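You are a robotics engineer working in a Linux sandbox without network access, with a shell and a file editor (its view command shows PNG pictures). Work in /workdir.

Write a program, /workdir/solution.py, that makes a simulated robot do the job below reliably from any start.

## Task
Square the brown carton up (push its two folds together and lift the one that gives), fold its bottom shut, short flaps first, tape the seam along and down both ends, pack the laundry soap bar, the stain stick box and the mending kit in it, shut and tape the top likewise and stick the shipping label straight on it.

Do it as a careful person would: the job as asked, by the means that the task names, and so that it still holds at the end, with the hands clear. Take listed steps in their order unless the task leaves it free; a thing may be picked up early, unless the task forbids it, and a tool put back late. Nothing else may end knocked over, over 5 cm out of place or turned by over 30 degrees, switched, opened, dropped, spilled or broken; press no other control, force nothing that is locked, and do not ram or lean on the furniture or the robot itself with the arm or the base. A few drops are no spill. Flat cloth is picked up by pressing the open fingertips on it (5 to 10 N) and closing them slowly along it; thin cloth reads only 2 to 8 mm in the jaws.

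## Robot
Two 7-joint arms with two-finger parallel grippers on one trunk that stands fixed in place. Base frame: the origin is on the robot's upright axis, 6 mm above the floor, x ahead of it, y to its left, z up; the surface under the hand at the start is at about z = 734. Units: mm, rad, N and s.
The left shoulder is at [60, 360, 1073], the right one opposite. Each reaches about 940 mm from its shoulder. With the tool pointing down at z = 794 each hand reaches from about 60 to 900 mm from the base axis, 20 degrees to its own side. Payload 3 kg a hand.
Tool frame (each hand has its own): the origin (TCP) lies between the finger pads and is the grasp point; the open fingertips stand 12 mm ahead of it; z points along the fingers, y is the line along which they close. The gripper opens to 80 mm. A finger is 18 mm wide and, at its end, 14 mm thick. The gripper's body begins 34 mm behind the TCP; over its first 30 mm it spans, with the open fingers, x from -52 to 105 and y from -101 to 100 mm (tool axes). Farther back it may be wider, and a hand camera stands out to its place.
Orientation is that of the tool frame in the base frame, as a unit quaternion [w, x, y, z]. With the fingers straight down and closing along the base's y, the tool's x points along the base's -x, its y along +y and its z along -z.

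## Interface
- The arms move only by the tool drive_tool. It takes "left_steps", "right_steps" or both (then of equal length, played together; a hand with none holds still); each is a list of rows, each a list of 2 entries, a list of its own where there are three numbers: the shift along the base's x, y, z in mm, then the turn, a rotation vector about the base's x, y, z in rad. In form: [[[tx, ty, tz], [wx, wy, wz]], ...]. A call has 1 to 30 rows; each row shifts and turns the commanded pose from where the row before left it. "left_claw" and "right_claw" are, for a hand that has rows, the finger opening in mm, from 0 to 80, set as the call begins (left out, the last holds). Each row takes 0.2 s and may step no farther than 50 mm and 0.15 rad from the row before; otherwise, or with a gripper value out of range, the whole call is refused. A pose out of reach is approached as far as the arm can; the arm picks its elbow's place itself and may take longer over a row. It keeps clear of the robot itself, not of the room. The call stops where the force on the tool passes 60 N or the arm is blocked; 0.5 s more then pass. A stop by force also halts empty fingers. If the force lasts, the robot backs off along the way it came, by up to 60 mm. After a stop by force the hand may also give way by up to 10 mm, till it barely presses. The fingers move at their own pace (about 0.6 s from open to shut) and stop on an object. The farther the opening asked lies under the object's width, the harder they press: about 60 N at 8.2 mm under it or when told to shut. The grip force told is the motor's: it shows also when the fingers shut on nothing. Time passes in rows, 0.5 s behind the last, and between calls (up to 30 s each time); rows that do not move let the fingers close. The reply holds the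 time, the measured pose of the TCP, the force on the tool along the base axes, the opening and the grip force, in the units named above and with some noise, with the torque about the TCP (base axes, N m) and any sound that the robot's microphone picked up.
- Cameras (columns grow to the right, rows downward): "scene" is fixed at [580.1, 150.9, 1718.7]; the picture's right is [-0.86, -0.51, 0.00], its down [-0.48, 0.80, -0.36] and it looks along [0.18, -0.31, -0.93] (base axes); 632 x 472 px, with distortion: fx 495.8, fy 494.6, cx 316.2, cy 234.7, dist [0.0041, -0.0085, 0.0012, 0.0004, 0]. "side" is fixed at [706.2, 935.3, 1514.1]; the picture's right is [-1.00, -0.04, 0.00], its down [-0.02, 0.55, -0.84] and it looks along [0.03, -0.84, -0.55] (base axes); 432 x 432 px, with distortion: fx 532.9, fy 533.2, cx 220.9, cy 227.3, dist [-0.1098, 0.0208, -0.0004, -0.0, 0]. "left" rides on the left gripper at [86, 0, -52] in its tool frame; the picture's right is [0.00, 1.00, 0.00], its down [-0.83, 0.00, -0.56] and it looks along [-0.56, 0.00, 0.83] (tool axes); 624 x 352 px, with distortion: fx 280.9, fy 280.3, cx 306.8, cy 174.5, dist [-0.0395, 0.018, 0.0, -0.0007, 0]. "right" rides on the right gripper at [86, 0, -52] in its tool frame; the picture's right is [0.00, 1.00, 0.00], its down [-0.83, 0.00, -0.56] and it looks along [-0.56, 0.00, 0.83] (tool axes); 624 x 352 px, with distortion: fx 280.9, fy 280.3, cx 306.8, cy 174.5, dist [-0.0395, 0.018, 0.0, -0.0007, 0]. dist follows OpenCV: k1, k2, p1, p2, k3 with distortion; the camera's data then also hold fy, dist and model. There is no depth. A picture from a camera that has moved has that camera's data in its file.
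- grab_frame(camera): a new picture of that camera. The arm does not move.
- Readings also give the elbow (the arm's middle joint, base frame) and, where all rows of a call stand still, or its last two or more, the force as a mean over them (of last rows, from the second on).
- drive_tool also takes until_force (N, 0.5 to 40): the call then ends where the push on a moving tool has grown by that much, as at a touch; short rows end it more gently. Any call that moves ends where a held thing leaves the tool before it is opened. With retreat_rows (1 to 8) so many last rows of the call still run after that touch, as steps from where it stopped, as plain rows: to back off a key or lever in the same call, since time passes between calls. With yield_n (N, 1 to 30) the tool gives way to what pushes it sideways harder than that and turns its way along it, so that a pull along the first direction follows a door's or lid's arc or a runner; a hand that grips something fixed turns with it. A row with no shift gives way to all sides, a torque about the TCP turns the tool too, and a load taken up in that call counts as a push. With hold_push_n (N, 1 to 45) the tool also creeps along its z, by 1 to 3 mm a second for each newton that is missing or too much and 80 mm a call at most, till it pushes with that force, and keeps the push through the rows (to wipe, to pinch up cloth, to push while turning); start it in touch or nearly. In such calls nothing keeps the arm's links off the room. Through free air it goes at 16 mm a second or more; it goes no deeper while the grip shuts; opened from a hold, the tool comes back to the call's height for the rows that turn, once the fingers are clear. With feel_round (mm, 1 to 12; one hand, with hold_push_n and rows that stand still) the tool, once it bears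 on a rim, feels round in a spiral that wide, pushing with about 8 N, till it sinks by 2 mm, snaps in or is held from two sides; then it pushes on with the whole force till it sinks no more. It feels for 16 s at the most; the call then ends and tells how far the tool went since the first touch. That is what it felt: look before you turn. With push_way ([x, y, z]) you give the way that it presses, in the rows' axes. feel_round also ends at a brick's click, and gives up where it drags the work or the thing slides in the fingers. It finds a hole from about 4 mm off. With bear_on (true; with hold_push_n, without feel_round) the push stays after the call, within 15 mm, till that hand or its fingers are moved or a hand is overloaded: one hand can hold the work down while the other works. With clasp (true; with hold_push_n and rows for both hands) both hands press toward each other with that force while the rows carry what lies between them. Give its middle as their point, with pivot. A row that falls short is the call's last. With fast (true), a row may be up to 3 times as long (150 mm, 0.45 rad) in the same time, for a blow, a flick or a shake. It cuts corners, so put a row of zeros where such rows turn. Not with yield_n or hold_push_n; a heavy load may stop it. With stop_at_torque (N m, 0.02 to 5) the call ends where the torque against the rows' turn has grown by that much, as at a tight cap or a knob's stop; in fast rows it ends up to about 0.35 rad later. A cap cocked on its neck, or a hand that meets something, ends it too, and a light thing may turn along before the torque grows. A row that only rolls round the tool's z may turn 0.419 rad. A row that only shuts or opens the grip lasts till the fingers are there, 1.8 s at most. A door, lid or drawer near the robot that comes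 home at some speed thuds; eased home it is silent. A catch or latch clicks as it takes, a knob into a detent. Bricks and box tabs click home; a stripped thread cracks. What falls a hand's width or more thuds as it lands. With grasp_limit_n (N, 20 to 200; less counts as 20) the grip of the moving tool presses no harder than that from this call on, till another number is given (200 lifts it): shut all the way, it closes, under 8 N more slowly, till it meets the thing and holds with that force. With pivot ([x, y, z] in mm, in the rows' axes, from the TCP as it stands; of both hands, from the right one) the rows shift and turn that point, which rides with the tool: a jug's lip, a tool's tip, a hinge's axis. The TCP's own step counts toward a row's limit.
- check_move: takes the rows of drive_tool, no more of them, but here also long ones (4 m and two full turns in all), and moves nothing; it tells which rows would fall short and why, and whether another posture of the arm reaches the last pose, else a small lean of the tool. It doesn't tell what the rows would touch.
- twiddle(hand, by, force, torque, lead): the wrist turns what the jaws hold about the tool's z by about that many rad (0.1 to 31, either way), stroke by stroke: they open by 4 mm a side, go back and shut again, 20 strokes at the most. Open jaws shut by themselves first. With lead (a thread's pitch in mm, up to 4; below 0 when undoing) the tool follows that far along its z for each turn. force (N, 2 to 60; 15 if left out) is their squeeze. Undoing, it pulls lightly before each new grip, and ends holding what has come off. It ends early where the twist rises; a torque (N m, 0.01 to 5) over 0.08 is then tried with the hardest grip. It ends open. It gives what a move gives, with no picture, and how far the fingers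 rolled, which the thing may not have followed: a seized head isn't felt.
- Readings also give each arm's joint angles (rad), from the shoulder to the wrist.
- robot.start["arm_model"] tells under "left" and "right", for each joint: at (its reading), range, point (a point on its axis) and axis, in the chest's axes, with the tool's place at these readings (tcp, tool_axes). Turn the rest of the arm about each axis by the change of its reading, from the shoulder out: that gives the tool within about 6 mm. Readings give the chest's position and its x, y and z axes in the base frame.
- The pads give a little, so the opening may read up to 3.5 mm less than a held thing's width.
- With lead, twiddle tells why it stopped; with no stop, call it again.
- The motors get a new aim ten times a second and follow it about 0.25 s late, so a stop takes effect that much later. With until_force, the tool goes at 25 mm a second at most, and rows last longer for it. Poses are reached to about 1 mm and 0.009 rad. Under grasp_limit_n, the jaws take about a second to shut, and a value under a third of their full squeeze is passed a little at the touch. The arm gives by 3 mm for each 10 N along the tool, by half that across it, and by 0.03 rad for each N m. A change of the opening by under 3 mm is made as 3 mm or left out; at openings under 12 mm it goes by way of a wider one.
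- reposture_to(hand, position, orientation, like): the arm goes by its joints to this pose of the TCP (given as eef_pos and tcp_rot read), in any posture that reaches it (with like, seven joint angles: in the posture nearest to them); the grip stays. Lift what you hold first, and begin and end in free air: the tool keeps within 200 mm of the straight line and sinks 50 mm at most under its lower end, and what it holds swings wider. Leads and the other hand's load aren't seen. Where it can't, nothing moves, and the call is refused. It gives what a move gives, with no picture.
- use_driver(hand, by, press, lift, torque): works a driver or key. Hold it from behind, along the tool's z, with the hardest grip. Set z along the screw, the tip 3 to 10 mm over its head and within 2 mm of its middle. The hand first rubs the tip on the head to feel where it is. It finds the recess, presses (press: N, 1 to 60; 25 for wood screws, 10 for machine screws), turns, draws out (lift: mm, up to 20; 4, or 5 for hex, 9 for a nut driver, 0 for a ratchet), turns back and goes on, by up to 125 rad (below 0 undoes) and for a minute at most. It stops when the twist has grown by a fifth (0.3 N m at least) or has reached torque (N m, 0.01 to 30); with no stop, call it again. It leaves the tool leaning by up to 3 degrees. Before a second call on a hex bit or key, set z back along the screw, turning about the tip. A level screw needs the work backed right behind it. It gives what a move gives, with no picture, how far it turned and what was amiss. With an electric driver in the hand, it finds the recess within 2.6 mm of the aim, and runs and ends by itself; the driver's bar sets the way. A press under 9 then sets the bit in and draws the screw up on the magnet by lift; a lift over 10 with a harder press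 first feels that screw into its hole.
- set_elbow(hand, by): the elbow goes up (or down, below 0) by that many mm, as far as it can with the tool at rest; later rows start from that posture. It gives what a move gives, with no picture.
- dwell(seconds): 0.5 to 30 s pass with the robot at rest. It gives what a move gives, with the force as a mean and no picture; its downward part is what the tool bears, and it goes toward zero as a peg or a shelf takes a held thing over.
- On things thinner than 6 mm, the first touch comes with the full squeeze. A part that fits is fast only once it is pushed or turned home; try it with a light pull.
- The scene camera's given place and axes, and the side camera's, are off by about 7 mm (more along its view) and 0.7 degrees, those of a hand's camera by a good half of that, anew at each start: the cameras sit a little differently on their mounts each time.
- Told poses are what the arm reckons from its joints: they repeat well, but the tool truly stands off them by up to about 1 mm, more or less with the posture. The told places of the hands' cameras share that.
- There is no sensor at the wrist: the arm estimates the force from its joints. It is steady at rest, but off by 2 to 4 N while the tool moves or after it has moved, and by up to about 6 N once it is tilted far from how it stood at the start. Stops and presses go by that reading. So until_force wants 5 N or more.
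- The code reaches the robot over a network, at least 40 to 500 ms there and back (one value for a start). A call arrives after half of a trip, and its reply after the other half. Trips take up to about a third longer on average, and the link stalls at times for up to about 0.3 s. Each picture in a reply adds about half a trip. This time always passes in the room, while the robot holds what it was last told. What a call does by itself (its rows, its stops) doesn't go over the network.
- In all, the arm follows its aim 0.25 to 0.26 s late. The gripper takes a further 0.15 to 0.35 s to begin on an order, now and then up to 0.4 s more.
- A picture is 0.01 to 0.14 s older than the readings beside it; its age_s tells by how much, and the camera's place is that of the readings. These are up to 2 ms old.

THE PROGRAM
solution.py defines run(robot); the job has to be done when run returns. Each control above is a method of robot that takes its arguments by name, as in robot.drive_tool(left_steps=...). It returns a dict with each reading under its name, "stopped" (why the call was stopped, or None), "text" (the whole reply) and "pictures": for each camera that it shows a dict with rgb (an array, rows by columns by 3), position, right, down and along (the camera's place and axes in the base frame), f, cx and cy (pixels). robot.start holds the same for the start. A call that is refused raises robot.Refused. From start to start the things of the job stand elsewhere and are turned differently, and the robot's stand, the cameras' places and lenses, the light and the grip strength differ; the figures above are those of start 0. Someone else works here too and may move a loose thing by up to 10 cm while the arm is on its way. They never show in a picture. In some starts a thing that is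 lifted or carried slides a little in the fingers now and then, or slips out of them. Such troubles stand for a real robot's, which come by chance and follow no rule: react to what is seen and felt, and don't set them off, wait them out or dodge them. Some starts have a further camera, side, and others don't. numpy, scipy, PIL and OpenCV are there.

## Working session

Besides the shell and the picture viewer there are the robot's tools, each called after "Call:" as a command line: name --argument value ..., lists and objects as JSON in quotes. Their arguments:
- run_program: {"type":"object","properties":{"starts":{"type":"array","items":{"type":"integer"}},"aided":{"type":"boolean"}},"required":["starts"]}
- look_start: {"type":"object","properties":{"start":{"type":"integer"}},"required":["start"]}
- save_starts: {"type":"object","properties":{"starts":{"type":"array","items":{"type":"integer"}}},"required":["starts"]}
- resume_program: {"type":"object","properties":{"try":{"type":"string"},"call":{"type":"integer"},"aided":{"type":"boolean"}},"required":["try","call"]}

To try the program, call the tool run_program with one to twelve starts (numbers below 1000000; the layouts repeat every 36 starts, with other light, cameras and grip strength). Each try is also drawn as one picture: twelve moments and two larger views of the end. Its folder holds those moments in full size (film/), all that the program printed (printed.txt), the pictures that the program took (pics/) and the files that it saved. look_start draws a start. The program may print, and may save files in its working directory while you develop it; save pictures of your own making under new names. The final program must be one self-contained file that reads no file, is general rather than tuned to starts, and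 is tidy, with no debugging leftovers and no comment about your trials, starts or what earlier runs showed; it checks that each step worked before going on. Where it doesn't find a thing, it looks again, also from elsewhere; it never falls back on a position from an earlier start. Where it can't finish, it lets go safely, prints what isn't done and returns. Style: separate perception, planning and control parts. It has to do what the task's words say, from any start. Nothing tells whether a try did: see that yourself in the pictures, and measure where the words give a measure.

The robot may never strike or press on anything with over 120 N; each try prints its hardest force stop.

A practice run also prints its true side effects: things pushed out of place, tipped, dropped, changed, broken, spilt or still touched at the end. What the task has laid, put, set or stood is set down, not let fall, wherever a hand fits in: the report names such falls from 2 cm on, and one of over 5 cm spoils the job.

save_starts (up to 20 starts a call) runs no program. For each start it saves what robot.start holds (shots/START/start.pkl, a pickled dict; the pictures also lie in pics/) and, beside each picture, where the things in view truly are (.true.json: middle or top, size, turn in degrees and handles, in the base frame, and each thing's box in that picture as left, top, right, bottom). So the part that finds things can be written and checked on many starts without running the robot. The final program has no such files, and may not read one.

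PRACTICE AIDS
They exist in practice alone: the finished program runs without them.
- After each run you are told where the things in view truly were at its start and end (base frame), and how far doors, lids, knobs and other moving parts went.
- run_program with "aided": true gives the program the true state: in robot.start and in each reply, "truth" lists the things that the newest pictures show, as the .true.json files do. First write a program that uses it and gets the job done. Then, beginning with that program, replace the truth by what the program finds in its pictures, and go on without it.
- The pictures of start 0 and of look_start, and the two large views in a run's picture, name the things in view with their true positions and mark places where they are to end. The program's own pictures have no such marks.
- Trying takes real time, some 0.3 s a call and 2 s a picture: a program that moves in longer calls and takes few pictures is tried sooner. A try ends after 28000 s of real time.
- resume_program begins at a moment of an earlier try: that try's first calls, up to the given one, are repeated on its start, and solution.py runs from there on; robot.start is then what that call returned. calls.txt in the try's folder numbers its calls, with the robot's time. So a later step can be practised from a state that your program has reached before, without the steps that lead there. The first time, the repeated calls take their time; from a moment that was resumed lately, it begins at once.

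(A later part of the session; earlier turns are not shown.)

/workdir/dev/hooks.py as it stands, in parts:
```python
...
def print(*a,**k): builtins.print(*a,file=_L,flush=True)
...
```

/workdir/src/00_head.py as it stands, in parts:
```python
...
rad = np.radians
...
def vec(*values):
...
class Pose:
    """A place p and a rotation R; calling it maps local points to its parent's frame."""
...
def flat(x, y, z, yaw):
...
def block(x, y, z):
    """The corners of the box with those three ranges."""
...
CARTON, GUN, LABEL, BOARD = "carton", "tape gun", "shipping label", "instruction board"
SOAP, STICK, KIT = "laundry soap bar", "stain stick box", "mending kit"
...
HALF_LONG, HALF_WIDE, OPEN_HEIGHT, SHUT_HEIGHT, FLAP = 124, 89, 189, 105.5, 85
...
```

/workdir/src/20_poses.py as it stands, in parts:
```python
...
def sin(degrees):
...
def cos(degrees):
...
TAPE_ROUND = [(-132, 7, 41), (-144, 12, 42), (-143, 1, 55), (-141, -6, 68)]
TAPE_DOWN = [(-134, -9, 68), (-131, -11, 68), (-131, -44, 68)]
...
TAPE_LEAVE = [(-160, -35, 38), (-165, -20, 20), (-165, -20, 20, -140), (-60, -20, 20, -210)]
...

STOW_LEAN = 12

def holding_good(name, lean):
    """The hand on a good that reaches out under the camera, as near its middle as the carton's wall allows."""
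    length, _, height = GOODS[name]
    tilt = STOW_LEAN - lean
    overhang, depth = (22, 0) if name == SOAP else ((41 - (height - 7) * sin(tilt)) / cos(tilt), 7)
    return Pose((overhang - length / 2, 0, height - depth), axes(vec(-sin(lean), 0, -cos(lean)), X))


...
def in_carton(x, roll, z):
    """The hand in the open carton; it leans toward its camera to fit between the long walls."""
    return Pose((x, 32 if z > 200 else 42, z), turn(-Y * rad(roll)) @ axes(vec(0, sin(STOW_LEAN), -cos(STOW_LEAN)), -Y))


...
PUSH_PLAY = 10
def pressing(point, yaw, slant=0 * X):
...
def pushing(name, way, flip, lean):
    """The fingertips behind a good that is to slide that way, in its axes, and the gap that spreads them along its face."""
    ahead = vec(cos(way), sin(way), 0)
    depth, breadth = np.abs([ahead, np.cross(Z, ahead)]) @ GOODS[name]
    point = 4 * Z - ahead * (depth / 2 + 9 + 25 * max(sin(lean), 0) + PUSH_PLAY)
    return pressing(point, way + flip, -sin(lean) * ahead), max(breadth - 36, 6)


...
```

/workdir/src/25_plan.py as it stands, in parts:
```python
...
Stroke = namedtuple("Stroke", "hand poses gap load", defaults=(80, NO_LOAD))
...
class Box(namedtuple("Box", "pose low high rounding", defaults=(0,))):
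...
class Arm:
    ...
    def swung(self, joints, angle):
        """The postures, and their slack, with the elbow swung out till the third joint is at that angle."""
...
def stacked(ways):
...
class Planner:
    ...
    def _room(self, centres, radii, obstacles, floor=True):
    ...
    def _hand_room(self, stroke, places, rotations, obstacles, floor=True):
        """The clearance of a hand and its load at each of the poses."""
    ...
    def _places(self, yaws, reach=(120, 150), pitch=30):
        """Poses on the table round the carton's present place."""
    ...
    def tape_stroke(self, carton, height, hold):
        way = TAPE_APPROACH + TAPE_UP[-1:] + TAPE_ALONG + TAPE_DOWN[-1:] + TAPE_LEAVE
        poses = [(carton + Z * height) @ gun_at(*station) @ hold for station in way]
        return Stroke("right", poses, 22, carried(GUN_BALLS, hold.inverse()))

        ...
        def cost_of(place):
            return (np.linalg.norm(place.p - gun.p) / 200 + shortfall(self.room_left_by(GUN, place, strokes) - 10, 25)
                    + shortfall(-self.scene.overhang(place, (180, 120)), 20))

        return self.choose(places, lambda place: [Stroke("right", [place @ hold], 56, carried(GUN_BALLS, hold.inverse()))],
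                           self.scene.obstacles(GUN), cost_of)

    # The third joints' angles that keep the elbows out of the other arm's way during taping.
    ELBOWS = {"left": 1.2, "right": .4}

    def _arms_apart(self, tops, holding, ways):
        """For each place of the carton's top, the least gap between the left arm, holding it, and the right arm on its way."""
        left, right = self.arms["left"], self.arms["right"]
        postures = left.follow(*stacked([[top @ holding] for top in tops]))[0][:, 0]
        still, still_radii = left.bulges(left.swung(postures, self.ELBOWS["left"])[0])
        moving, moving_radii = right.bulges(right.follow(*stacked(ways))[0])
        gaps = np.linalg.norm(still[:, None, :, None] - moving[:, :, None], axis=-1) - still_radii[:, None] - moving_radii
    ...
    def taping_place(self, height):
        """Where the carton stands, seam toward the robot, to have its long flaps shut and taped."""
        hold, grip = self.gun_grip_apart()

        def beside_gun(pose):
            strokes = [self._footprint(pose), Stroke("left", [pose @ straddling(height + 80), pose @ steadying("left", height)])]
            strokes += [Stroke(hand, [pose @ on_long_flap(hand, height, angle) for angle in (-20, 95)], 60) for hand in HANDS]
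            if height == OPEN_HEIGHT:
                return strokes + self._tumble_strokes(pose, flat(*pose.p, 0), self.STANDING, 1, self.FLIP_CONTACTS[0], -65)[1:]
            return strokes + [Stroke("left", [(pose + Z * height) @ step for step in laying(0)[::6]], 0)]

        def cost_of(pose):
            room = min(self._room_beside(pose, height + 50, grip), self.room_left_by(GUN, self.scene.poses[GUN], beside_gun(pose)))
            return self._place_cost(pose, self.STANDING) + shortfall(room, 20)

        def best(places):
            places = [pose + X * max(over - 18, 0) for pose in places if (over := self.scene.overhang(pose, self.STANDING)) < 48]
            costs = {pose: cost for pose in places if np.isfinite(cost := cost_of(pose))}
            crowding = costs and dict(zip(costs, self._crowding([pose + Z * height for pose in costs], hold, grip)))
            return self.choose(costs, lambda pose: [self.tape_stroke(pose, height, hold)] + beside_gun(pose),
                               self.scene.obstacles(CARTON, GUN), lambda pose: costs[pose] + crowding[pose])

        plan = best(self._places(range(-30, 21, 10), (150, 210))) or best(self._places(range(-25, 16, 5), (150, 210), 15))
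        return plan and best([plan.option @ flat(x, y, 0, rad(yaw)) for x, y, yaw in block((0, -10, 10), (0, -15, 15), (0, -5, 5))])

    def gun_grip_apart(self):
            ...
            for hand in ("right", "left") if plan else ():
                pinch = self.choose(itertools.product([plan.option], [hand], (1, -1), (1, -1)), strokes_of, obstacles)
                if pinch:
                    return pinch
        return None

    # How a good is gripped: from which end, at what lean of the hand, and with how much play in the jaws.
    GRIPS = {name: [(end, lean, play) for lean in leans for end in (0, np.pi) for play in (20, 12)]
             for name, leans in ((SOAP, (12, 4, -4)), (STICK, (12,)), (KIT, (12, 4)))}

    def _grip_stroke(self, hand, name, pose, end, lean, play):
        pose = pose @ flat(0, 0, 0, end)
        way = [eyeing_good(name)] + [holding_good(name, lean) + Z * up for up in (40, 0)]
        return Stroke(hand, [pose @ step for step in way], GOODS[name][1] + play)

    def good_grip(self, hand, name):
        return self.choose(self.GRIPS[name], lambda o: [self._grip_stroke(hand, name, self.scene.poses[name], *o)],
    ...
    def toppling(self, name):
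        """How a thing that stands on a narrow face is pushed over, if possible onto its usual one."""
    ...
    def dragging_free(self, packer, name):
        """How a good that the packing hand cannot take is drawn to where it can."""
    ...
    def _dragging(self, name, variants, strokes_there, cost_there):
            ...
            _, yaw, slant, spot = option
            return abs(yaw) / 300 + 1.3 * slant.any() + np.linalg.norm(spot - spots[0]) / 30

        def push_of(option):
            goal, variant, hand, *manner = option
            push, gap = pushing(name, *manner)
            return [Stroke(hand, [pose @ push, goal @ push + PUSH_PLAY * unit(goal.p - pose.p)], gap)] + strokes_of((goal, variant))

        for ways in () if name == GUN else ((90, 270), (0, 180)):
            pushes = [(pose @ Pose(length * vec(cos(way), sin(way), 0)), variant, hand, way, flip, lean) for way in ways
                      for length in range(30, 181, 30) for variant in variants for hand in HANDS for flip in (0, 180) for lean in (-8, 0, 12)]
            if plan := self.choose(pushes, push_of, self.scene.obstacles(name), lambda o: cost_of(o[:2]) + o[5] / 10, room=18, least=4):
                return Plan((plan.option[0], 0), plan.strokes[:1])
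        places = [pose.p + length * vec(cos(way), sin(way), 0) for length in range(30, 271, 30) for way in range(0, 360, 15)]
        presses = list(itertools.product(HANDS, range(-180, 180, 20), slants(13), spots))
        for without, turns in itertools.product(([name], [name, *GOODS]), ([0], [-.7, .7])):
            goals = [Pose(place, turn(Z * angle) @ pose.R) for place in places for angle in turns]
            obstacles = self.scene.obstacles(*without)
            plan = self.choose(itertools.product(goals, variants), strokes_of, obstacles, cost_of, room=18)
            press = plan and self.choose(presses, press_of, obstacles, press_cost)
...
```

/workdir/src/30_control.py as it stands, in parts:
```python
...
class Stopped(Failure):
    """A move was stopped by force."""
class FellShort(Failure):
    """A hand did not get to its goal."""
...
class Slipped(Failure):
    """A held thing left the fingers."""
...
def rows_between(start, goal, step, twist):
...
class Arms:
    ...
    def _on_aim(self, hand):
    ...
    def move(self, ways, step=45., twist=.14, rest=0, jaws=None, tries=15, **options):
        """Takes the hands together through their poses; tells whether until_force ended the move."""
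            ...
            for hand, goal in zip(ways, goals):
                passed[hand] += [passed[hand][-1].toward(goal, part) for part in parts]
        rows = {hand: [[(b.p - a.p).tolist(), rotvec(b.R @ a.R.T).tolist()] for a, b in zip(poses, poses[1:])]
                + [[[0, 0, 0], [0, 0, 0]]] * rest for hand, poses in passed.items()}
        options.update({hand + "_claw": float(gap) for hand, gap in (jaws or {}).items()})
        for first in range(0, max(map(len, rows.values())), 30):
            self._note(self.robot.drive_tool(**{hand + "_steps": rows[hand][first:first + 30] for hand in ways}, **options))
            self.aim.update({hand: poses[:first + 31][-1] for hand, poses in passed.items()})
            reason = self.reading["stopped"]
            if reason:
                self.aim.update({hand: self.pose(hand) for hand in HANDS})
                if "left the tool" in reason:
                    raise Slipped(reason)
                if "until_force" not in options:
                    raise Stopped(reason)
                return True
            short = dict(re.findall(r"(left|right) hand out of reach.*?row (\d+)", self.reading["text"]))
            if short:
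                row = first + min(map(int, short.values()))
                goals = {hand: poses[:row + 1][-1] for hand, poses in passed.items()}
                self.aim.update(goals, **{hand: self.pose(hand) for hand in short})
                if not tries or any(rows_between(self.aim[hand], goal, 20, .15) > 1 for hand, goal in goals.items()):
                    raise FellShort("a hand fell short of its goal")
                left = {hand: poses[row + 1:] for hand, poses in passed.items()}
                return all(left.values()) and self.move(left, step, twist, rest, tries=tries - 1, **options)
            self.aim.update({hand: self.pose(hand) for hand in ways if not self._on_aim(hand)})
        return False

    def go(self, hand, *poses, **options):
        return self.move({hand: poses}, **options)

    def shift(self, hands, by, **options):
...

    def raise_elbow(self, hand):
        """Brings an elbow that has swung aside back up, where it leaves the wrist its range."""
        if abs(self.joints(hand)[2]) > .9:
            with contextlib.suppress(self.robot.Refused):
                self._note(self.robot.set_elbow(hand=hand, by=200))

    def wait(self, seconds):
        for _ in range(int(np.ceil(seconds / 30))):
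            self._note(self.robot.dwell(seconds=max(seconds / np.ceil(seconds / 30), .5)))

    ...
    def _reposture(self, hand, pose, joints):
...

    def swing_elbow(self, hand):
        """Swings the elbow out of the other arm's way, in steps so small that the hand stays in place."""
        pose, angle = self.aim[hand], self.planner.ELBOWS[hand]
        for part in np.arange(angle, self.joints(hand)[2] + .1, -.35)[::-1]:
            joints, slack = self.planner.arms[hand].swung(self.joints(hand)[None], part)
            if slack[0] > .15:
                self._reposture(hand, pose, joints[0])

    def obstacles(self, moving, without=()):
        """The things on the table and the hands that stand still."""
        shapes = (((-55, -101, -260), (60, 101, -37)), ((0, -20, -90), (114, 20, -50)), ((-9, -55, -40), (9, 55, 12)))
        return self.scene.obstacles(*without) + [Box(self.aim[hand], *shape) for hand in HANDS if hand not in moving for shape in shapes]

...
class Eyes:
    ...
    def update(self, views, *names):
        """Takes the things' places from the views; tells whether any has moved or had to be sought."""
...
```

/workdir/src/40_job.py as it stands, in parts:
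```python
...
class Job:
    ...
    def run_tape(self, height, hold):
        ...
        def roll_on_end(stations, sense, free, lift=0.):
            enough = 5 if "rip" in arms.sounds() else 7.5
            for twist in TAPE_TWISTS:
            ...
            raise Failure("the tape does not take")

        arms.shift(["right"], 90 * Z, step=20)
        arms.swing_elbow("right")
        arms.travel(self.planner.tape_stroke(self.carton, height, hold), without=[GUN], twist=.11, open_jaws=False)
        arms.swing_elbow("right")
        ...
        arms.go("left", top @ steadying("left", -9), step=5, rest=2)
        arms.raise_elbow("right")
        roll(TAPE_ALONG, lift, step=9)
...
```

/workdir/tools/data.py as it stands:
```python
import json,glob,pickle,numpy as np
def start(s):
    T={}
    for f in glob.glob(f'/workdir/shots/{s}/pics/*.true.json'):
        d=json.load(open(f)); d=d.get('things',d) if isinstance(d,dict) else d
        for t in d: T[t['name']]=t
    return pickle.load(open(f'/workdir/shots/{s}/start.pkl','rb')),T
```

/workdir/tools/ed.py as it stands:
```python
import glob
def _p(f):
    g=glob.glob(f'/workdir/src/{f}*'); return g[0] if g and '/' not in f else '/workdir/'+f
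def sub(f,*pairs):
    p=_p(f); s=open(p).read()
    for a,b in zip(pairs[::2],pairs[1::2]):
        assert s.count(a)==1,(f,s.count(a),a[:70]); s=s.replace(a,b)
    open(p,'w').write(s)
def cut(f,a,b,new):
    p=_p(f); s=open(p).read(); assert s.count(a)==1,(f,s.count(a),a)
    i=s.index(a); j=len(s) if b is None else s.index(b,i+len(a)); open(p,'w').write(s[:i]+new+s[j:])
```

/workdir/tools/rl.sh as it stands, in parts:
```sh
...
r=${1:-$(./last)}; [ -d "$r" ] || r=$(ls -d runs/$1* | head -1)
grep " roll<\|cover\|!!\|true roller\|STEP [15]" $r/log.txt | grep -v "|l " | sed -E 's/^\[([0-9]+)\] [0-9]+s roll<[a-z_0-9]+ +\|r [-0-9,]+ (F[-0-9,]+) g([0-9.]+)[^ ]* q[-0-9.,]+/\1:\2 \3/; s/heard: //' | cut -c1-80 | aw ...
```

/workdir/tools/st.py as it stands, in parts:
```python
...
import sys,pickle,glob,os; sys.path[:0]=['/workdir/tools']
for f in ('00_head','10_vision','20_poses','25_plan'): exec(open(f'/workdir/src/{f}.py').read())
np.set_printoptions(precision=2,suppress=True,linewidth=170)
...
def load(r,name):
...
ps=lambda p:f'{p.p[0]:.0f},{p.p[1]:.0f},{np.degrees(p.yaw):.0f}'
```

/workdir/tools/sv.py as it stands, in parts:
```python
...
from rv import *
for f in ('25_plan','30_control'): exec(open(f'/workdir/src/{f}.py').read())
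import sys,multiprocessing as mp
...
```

```bash
cd /workdir && cat > /tmp/e.py <<'EOF'
from ed import *
cut('30_control','    def raise_elbow(self, hand):','    def wait(self, seconds):','')
cut('30_control','    def swing_elbow(self, hand):','    def obstacles(self, moving','''    def swing_elbow(self, hand):
        """Swings the elbow to its place for taping, in steps so small that the hand stays where it is."""
        pose, angles = self.aim[hand], (self.joints(hand)[2], self.planner.ELBOWS[hand])
        for angle in np.linspace(*angles, int(np.ptp(angles) / .35 + 1.7))[1:]:
            joints, slack = self.planner.arms[hand].swung(self.joints(hand)[None], angle)
            if slack[0] > .15:
                self._reposture(hand, pose, joints[0])

''')
sub('40_job','arms.raise_elbow("right")','arms.swing_elbow("right")')
sub('25_plan','"right": .4}','"right": .15}',
'''                               self.scene.obstacles(CARTON, GUN), lambda pose: costs[pose] + crowding[pose])
''','''                               self.scene.obstacles(CARTON, GUN) + [shoulder], lambda pose: costs[pose] + crowding[pose])
''',
'''        hold, grip = self.gun_grip_apart()

        def beside_gun''','''        hold, grip = self.gun_grip_apart()
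        shoulder = Box(Pose(self.arms["right"].points[1]), (0, 0, -350), (0, 0, 50), 92)

        def beside_gun''',
'(STICK, (12,))','(STICK, (12, 6))',
'''        for ways in () if name == GUN else ((90, 270), (0, 180)):
            pushes = [(pose @ Pose(length * vec(cos(way), sin(way), 0)), variant, hand, way, flip, lean) for way in ways
                      for length in range(30, 181, 30) for variant in variants for hand in HANDS for flip in (0, 180) for lean in (-8, 0, 12)]
''','''        for axis, edgewise in () if name == GUN else ((90, 0), (0, 0), (0, 90)):
            manners = itertools.product(variants, HANDS, (axis, axis + 180), (edgewise, edgewise + 180), (-8, 0, 12))
            pushes = [(pose @ Pose(length * vec(cos(way), sin(way), 0)), variant, hand, way, flip, lean)
                      for variant, hand, way, flip, lean in manners for length in range(30, 181, 30)]
''')
sub('20_poses','STOW_LEAN = 12','STOW_LEAN = 8',
'''    tilt = STOW_LEAN - lean
    overhang, depth = (22, 0) if name == SOAP else ((41 - (height - 7) * sin(tilt)) / cos(tilt), 7)
''','''    overhang, depth = (22, 0) if name == SOAP else (41 - (height - 7) * max(sin(STOW_LEAN - lean), 0), 7)
''',
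'''    """The hand in the open carton; it leans toward its camera to fit between the long walls."""
    return Pose((x, 32 if z > 200 else 42, z), turn''','''    """The hand in the open carton; it leans toward its camera to fit between the long walls."""
    y = np.interp(z, (100, 130, 187, 205), (39, 38, 37, 30))
    return Pose((x, y, z), turn''',
'''    point = 4 * Z - ahead * (depth / 2 + 9 + 25 * max(sin(lean), 0) + PUSH_PLAY)
    return pressing(point, way + flip, -sin(lean) * ahead), max(breadth - 36, 6)
''','''    front, gap = (23, 6) if flip % 180 else (9, max(breadth - 36, 6))
    point = 4 * Z - ahead * (depth / 2 + front + 25 * max(sin(lean), 0) + PUSH_PLAY)
    return pressing(point, way + flip, -sin(lean) * ahead), gap
''')
cut('30_control','            reason = self.reading["stopped"]\n','    def go(self, hand','''            reason = self.reading["stopped"]
            halts = dict(re.findall(r"(left|right) hand out of reach.*?row (\\d+)", self.reading["text"]))
            if reason:
                self.aim.update({hand: self.pose(hand) for hand in HANDS})
                if "left the tool" not in reason:
                    if "until_force" in options:
                        return True
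                    raise Stopped(reason)
                halts = {hand: row for row in re.findall(r"in row (\\d+)", reason) for hand in ways}
                if not (halts and any(map(self.holds, ways))):
                    raise Slipped(reason)
            if halts:
                row = first + min(map(int, halts.values()))
                goals = {hand: poses[:row + 1][-1] for hand, poses in passed.items()}
                self.aim.update(goals, **{hand: self.pose(hand) for hand in halts})
                if not tries or not (reason or all(rows_between(self.aim[hand], goals[hand], 20, .15) < 1 for hand in ways)):
                    raise FellShort("a hand fell short of its goal")
                left = {hand: [goals[hand]] * bool(reason) + poses[row + 1:] for hand, poses in passed.items()}
                return all(left.values()) and self.move(left, step, twist, rest, tries=tries - 1, **options)
            self.aim.update({hand: self.pose(hand) for hand in ways if not self._on_aim(hand)})
        return False

''')
EOF
./py /tmp/e.py; grep -h "left the tool" runs/10[23]*/log.txt | grep -v "^  !!" | grep -v "g35.9" | sed -E 's/ q[-0-9.,]+//g' | cut -c1-150; cat > /tmp/t.py <<'EOF'
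from st import *
import time
for r,s,H in (('102_start43','state9',SHUT_HEIGHT),('103_start103','state9',SHUT_HEIGHT),('103_start103','state4',OPEN_HEIGHT),('103_start93','state4',OPEN_HEIGHT),('103_start93','state9',SHUT_HEIGHT),('102_start67','state4',OPEN_HEIGHT),('103_start79','state4',OPEN_HEIGHT),('103_start79','state9',SHUT_HEIGHT)):
    sc,P=load(r,s); t=time.time(); pl=P.taping_place(H); t=time.time()-t
    old=load(r,'state%d'%(int(s[5:])+1))[0].poses[CARTON]
    hold,grip=P.gun_grip_apart()
    sh=Box(Pose(P.arms["right"].points[1]), (0, 0, -350), (0, 0, 50), 92)
    f=lambda p:(lambda s:P._hand_room(s,*stacked([s.poses]),[sh],False).min())(P.tape_stroke(p,H,hold))
    print(r,H,ps(old),round(f(old)),'->',pl and (ps(pl.option),round(f(pl.option))),f'{t:.0f}s')
sc,P=load('103_start72','v324'); sc.poses.pop(STICK,0); pl=P.dragging_free('right',KIT); print(ps(sc.poses[KIT]),ps(pl.option[0]),pl.option[1],pl.strokes[0].hand,pl.strokes[0].gap)
EOF
./py /tmp/t.py
```

```text
[254] 634s _cross<travel  |l 601,152,1023 F0,2,-1 g46.9 heard: thud stopped in row 7 (left hand): the held thing left the tool; the commanded pose is 
[121] 368s run_tape<tape  |r 688,-527,855 F0,-1,0 g0.0/28.0 stopped in row 5 (right hand): the held thing left the tool; the commanded pose is now the
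[134] 401s run_tape<tape  |r 785,-500,852 F-0,1,-1 g0.0/39.4 stopped in row 5 (right hand): the held thing left the tool; the commanded pose is now th
[156] 466s _cross<travel  |r 584,-368,979 F2,-2,-1 g0.0/19.1 heard: thud stopped in row 11 (right hand): the held thing left the tool; the commanded p
[295] 796s _cross<travel  |r 634,34,927 F1,1,0 g35.4 stopped in row 4 (right hand): the held thing left the tool; the commanded pose is now the measur
[271] 686s _cross<travel  |r 522,42,937 F-1,3,3 g47.3 stopped in row 3 (right hand): the held thing left the tool; the commanded pose is now the measu
[155] 460s _cross<travel  |r 576,-550,964 F-0,1,-1 g0.0/27.1 stopped in row 11 (right hand): the held thing left the tool; the commanded pose is now t
102_start43 105.5 560,-288,10 18 -> ('566,-291,10', 23) 8s
103_start103 105.5 533,-314,10 -8 -> ('543,-191,20', 21) 8s
103_start103 189 538,-271,16 3 -> ('552,-272,15', 17) 9s
103_start93 189 544,-210,21 21 -> ('543,-211,20', 18) 8s
103_start93 105.5 537,-225,20 11 -> ('542,-226,20', 16) 6s
102_start67 189 533,-256,20 10 -> ('553,-274,15', 17) 9s
103_start79 189 588,-249,10 42 -> ('588,-248,10', 42) 7s
103_start79 105.5 549,-266,16 15 -> ('565,-296,10', 22) 8s
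774,89,60 600,136,60 6 left 14
```

```bash
cd /workdir && cat > /tmp/e.py <<'EOF'
from ed import *
sub('25_plan','TAPE_ALONG + TAPE_DOWN[-1:] + TAPE_LEAVE','TAPE_ALONG + TAPE_ROUND[-1:] + TAPE_DOWN[-1:] + TAPE_LEAVE','(0, 0, 50), 92)','(0, 0, 50), 105)')
EOF
./py /tmp/e.py; sed -i 's/, 92)/, 105)/' /tmp/t.py; ./py /tmp/t.py; cat > /tmp/t2.py <<'EOF'
from st import *
sc,P=load('103_start72','v324'); sc.poses.pop(STICK,0); print({n:ps(p) for n,p in sc.poses.items()})
pose=sc.poses[KIT]; ob=sc.obstacles(KIT)
for L in (60,90,120,150,180):
    goal=pose@Pose(-L*X); sc.poses[KIT]=goal; print(L,ps(goal),P.good_grip('right',KIT) is not None)
for flip in (0,90,180,270):
  for lean in (-8,0,12):
    push,gap=pushing(KIT,180,flip,lean); s=Stroke('left',[pose@push],gap); print(flip,lean,[round(float(P._hand_room(s,*stacked([s.poses]),[b]).min())) for b in ob])
EOF
./py /tmp/t2.py
```

```text
102_start43 105.5 560,-288,10 -5 -> ('559,-187,20', 15) 7s
103_start103 105.5 533,-314,10 -31 -> ('664,-165,-20', 67) 8s
103_start103 189 538,-271,16 -19 -> ('564,-244,15', 6) 51s
103_start93 189 544,-210,21 -2 -> ('577,-284,10', 11) 8s
103_start93 105.5 537,-225,20 -11 -> ('678,-105,-15', 100) 6s
102_start67 189 533,-256,20 -11 -> ('565,-245,15', 7) 52s
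103_start79 189 588,-249,10 19 -> ('581,-265,10', 13) 6s
103_start79 105.5 549,-266,16 -8 -> ('558,-179,20', 14) 8s
774,89,60 600,136,60 6 left 14
{'instruction board': '1014,-260,-15', 'tape gun': '754,-560,14', 'shipping label': '899,112,-13', 'mending kit': '774,89,60', 'carton': '708,-246,90'}
60 744,37,60 False
90 729,11,60 False
120 714,-15,60 False
150 699,-41,60 False
180 685,-67,60 False
0 -8 [71, 71, 71, -24, -25, 71, 71]
0 0 [73, 73, 73, -22, -24, 73, 73]
0 12 [70, 70, 70, -25, -25, 70, 70]
90 -8 [60, 60, 60, 6, -16, 60, 60]
90 0 [73, 73, 73, 9, -15, 73, 73]
90 12 [53, 53, 53, 12, -12, 53, 53]
180 -8 [71, 71, 71, -24, -25, 71, 71]
180 0 [73, 73, 73, -22, -24, 73, 73]
180 12 [65, 65, 65, -25, -25, 65, 65]
270 -8 [60, 60, 60, -10, -12, 60, 60]
270 0 [73, 73, 73, -9, -11, 73, 73]
270 12 [53, 53, 53, -11, -13, 53, 53]
```

```bash
cd /workdir && sed -n '/    def toppling/,/    def dragging_free/p' src/25_plan.py; sed -n '/^def toppling/,/^def [a-z_]*(/p' src/20_poses.py;  sed -n '/    def lay_flat/,/    def make_room/p' src/40_job.py
```

```text
    def toppling(self, name):
        """How a thing that stands on a narrow face is pushed over, if possible onto its usual one."""
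        pose = self.scene.poses[name]
        middle = pose(*GUN_HUB[:2], GUN_GRASP[2]) if name == GUN else pose(Z * GOODS[name] / 2)
        top = middle + .66 * Z * (middle[2] - self.scene.table)
        obstacles = self.scene.obstacles(name)
        costs = {side: (name == GUN and side < 0) + max(50 - self._room(middle - 75 * side * pose.R.T[2:], 0, obstacles, False), 0) / 15
                 for side in (1, -1)}

        def strokes_of(option):
            side, hand, yaw, slant = option
            return [Stroke(hand, toppling(top, -side * pose.R[:, 2], yaw, slant), 14)]

        sides = [side for side, cost in costs.items() if name != GUN or cost < 3]
        return self.choose(itertools.product(sides, HANDS, range(-90, 91, 30), slants(20, 40)), strokes_of, obstacles,
                           lambda o: costs[o[0]] + np.linalg.norm(o[3]))

    def dragging_free(self, packer, name):
def toppling(top, way, yaw, slant):
    """The fingertips sweep through the top of a thing that stands on a narrow face."""
    return [pressing(top + reach * way, yaw, slant) for reach in (-62, 22)]


# Both hands' first looks: x, half the distance between the hands, their turn inward and their tilt.
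SURVEY = [(400, 270, 0, 0), (520, 240, 45, 12), (640, 210, 85, 0)]
# Looks for a missing thing: the shift from where it is expected, azimuth, pitch and distance.
SEARCH = [((0, 0), 0, 70, 330), ((0, 0), -50, 60, 380), ((0, 0), 50, 60, 380), ((-150, 0), 0, 85, 420),
          ((0, 200), 0, 70, 420), ((0, -200), 0, 70, 420), ((150, 0), -20, 60, 420)]


def viewing(target, azimuth, pitch, distance):
    def lay_flat(self, name):
        """Lays a thing that has fallen on its usual face again."""
        for _ in range(10):
            upright = self.scene.poses[name].R[2, 2]
            if upright > .5:
                return
            if upright > -.5 and (plan := self.planner.toppling(name)):
                stroke, = plan.strokes
                self.arms.travel(stroke, above=70)
                self.arms.go(stroke.hand, *stroke.poses, stroke.poses[-1] + 70 * Z, step=12)
            elif upright < -.5 and (plan := self.planner.gun_flipping()):
                self.flip_gun(plan)
            else:
                self.drag(name, self.planner.dragging_gun() if name == GUN else None)
            self.eyes.seek(name)
        raise Failure(f"the {name} could not be laid flat")

    def make_room(self):
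```

```bash
cd /workdir && cat > /tmp/e.py <<'EOF'
from ed import *
sub('25_plan','''        for axis, edgewise in () if name == GUN else ((90, 0), (0, 0), (0, 90)):
            manners = itertools.product(variants, HANDS, (axis, axis + 180), (edgewise, edgewise + 180), (-8, 0, 12))
''','''        for ways in () if name == GUN else ((90, 270), (0, 180)):
            manners = itertools.product(variants, HANDS, ways, (0, 180), (-8, 0, 12))
''','''        costs = {side: (name == GUN and side < 0) + max(50 - self._room(middle - 75 * side * pose.R.T[2:], 0, obstacles, False), 0) / 15
                 for side in (1, -1)}
''','''        rooms = {side: self._room(middle - 75 * side * pose.R.T[2:], 0, obstacles, floor=False) for side in (1, -1)}
        costs = {side: (side < 0) + max(50 - room, 0) / 15 if name == GUN else max(110 - room, 0) / 15 for side, room in rooms.items()}
''')
sub('20_poses','''    front, gap = (23, 6) if flip % 180 else (9, max(breadth - 36, 6))
    point = 4 * Z - ahead * (depth / 2 + front + 25 * max(sin(lean), 0) + PUSH_PLAY)
    return pressing(point, way + flip, -sin(lean) * ahead), gap
''','''    point = 4 * Z - ahead * (depth / 2 + 9 + 25 * max(sin(lean), 0) + PUSH_PLAY)
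    return pressing(point, way + flip, -sin(lean) * ahead), max(breadth - 36, 6)
''')
EOF
./py /tmp/e.py; cat > /tmp/t2.py <<'EOF'
from st import *
sc,P=load('103_start72','v399'); sc.poses.pop(STICK,0); print(ps(sc.poses[KIT]),sc.poses[KIT].R[2,2]); pl=P.toppling(KIT); print(pl.option,[p.p for p in pl.strokes[0].poses])
EOF
./py /tmp/t2.py; (./py tools/pp.py $(seq 0 17) > /tmp/pp1.txt 2>&1 &) ; timeout 570 ./py tools/pp.py $(seq 18 35) > /tmp/pp2.txt 2>&1; cat /tmp/pp1.txt /tmp/pp2.txt | cut -c1-230 | head -8
```

```text
630,163,61 1.0
(1, 'left', -90, array([0., 0., 0.])) [array([630.4 , 163.42, 831.22]), array([630.4 , 163.42, 747.22])]
 0 sq [-60. -30.] (0, 130) dr up T 710,-118,-15 t g 15 f P R t l sDRAG mDRAG T t L 30 s l 57s
 1 sq [ 20. -60.] (-12, 100) TAPE dl up T [.24 19] 698,-71,-10 t g 15 f P R t s[.69 6] l mDRAG T t L 30 s l 72s
 2 sq [-80. -10.] (0, 100) dr up T [.09 12] 678,-194,-20 t g 15 f P R t s l mDRAG T [.21 23] t L 15 s l 62s
 3 sq [-60. -10.] (-12, 130) dr up T [.05 17] 702,-138,-10 t g [.19 38] 32 f P R t s l mDRAG T [.06 100] t L 0 s r 55s
 4 sq [-40. -10.] (12, 100) dr up T [.06 34] 578,-279,10 t g 15 f P R t s l mDRAG T [.22 27] t L 15 s r 62s
 5 sq [-20. -10.] (0, 100) dr up T [.10 18] 678,-189,-20 t g 15 f P R t s l mDRAG T t L 0 s l 69s
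 6 sq [-60. -50.] (0, 100) dr up T 685,-55,-10 t g 15 f P L t s l[.76 7] mDRAG T t L 15 s l 57s
 7 sq [-20.  20.] (0, 160) [.52 8] dr up [.73 4] T [.06 11] 524,-307,20 t g 15 f P R t s l m T [.13 36] t L 0 s l 47s
```

```bash
cd /workdir && sleep 420; cat /tmp/pp1.txt /tmp/pp2.txt | cut -c1-170 | tail -n +9; pgrep -f pp.py; sed -i "s/v399/v405/" /tmp/t2.py; grep -n "taping_place\|set_carton" tools/pp.py | head -5
```

```text
 8 sq [-80. -10.] (0, 100) dl up T [.13 17] 709,-173,-10 t g 15 f P R t s l mDRAG[.55 7] T t L 15 s l 61s
 9 sq [-120.   20.] (-12, 100) LAUN [.23 14] dr up T [.06 18] 671,-173,-15 t g 15 f P R t sDRAG[.87 1] l mDRAG T t L 15 s r 94s
10 sq [-80. -20.] (0, 100) dr up T [.08 14] 647,-101,-10 t g 15 f P R t sDRAG lDRAG m T t L 0 s l 58s
11 sq [-40. -30.] (0, 160) dl up [.73 5] T 709,-122,-15 t g 15 f P L t s l mDRAG T t L 15 s l 55s
12 sq [-20. -10.] (0, 130) dr up T [.13 12] 668,-128,-15 t g 15 f P R t s[.65 8] l mDRAG T t L 30 s r 54s
13 sq [0. 0.] (0, 100) up T [.10 13] 660,-133,-15 t g 15 f P R t s l mDRAG T [.23 19] t L 0 s r 67s
14 sq [-120.   20.] (0, 100) dr up T [.12 6] 693,-168,-15 t g 15 f P R t s l mDRAG T [.16 16] t L 0 s r 55s
15 sq [-40. -10.] (-12, 130) dr up T [.09 16] 690,-186,-15 t g 15 f P R t s l mDRAG[.10 7] T t L 15 s r 45s
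16 sq [-80.   0.] (-12, 100) [.15 9] dr up T [.18 11] 703,-145,-15 t g 15 f P R t s[.09 19] l mDRAG T t L 0 s r 49s
17 sq [-120.  -40.] (-12, 130) dr up T [.10 5] 702,-182,-10 t g 15 f P R t s l mDRAG T [.22 25] t L 0 s r 45s
18 sq [0. 0.] (-12, 130) up T [.05 15] 640,-106,-10 t g 15 f P R t s l mDRAG T t L 0 s r 62s
19 sq [-100.  -50.] (0, 100) dr up T [.21 14] 677,-71,-10 t g 15 f P L t s lDRAG mDRAG T t L 15 s l 61s
20 sq [-40. -60.] (0, 100) dr up T [.05 47] 556,-195,20 t g 15 f P R t l s mDRAG T [.19 21] t L 15 s l 64s
21 sq [-60. -60.] (0, 100) dr up T [.06 47] 576,-269,10 t g 15 f P R t s[.88 6] l mDRAG[.85 7] T [.16 22] t L 0 s r 61s
22 sq [-20. -30.] (0, 100) dr up T [.06 17] 683,-190,-15 t g 15 f P R t l s mDRAG T [.23 18] t L 0 s l 77s
23 sq [-40. -50.] (0, 100) dr up T [.19 20] 712,-68,-15 t g 15 f P L t s l mDRAG T [.17 53] t L 15 s r 52s
24 sq [0. 0.] (0, 160) up T [.06 23] 578,-280,10 t g 15 f P R t s l mDRAG T [.17 23] t L 0 s r 122s
25 sq [ 40. -40.] (0, 100) TAPE dl up T [.24 27] 694,-76,-10 t g 15 f P L t s l m T t L 0 s l 74s
26 sq [0. 0.] (0, 100) up T 691,-53,-10 t g 15 f P L t s l mDRAG T t L 15 s l 55s
27 sq [-60.   0.] (0, 100) dr up T [.10 19] 675,-152,-15 t g 15 f P R t l sDRAG mDRAG[.73 7] T t L 0 s r 56s
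28 sq [-40. -40.] (0, 100) dr up T [.12 11] 643,-79,-10 t g 15 f P R t l sDRAG[.87 9] mDRAG T t L 15 s r 61s
29 sq [-60. -30.] (0, 100) dr up T [.20 11] 683,-111,-15 t g 15 f P R t s l mDRAG T t L 0 s r 65s
30 sq [-40. -10.] (0, 100) dr up T [.24 22] 705,-117,-15 t g 15 f P R t s[.22 74] lDRAG[.23 3] mDRAG T t L 0 s r 70s
31 sq [-60.   0.] (0, 100) dr up T [.08 8] 567,-234,15 t g 15 f P R t s l mDRAG T [.08 2] t L 0 s r 108s
32 sq [-40.  20.] (12, 100) dr up T 698,-106,-15 t g 15 f P L t s l m T t L 0 s l 50s
33 sq [ 20. -20.] (0, 130) dr up T [.13 17] 672,-129,-15 t g 15 f P R t s l mDRAG T t L 0 s r 37s
34 sq [-120.  -20.] (0, 160) dr up T [.14 22] 699,-167,-15 t g 15 f P R t s[.37 7] l mDRAG T t L 0 s l 30s
28:        c=sc.poses[CARTON]; sc.set_carton(c@Pose(q.option[0]-Y*(q.option[2]-10)),P.TUBE)
29:        q=P.standing_up(); o+=['up',rate(P,q,ob())]; sc.set_carton(q.option[0]@flat(0,0,0,np.pi/2),P.STANDING)
30:        q=P.taping_place(OPEN_HEIGHT); o+=['T',rate(P,q,ob())]; T=q.option; o+=[ps(T)]
31:        q=P.turning(T,OPEN_HEIGHT); o+=['t',rate(P,q,ob())]; sc.set_carton(T,P.STANDING)
33:        q=P.flipping(0); o+=['f',rate(P,q,ob())]; sc.set_carton(q.option[0],P.STANDING[::-1])
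```

```bash
cd /workdir && cat > /tmp/e.py <<'EOF'
from ed import *
sub('25_plan','''        shoulder = Box(Pose(self.arms["right"].points[1]), (0, 0, -350), (0, 0, 50), 105)
''','','''        def best(places):
''','''        def best(places):
            shoulder = Box(Pose(self.arms["right"].points[1]), (0, 0, -350), (0, 0, 50), girth)
''','''        plan = best(self._places(range(-30, 21, 10), (150, 210))) or best(self._places(range(-25, 16, 5), (150, 210), 15))
        return plan and best([plan.option @ flat(x, y, 0, rad(yaw)) for x, y, yaw in block((0, -10, 10), (0, -15, 15), (0, -5, 5))])
''','''        for girth, yaws, pitch in ((105, range(-30, 21, 10), 30), (100, range(-25, 21, 5), 15), (80, range(-25, 21, 5), 15)):
            if plan := best(self._places(yaws, (150, 210), pitch)):
                return best([plan.option @ flat(x, y, 0, rad(yaw)) for x, y, yaw in block((0, -10, 10), (0, -15, 15), (0, -5, 5))])
        return None
''')
EOF
./py /tmp/e.py; tail -1 /tmp/pp2.txt | cut -c1-150; ./build; cp -r src bak/src_104
```

```text
34 sq [-120.  -20.] (0, 160) dr up T [.14 22] 699,-167,-15 t g 15 f P R t s[.37 7] l mDRAG T t L 0 s l 30s
```

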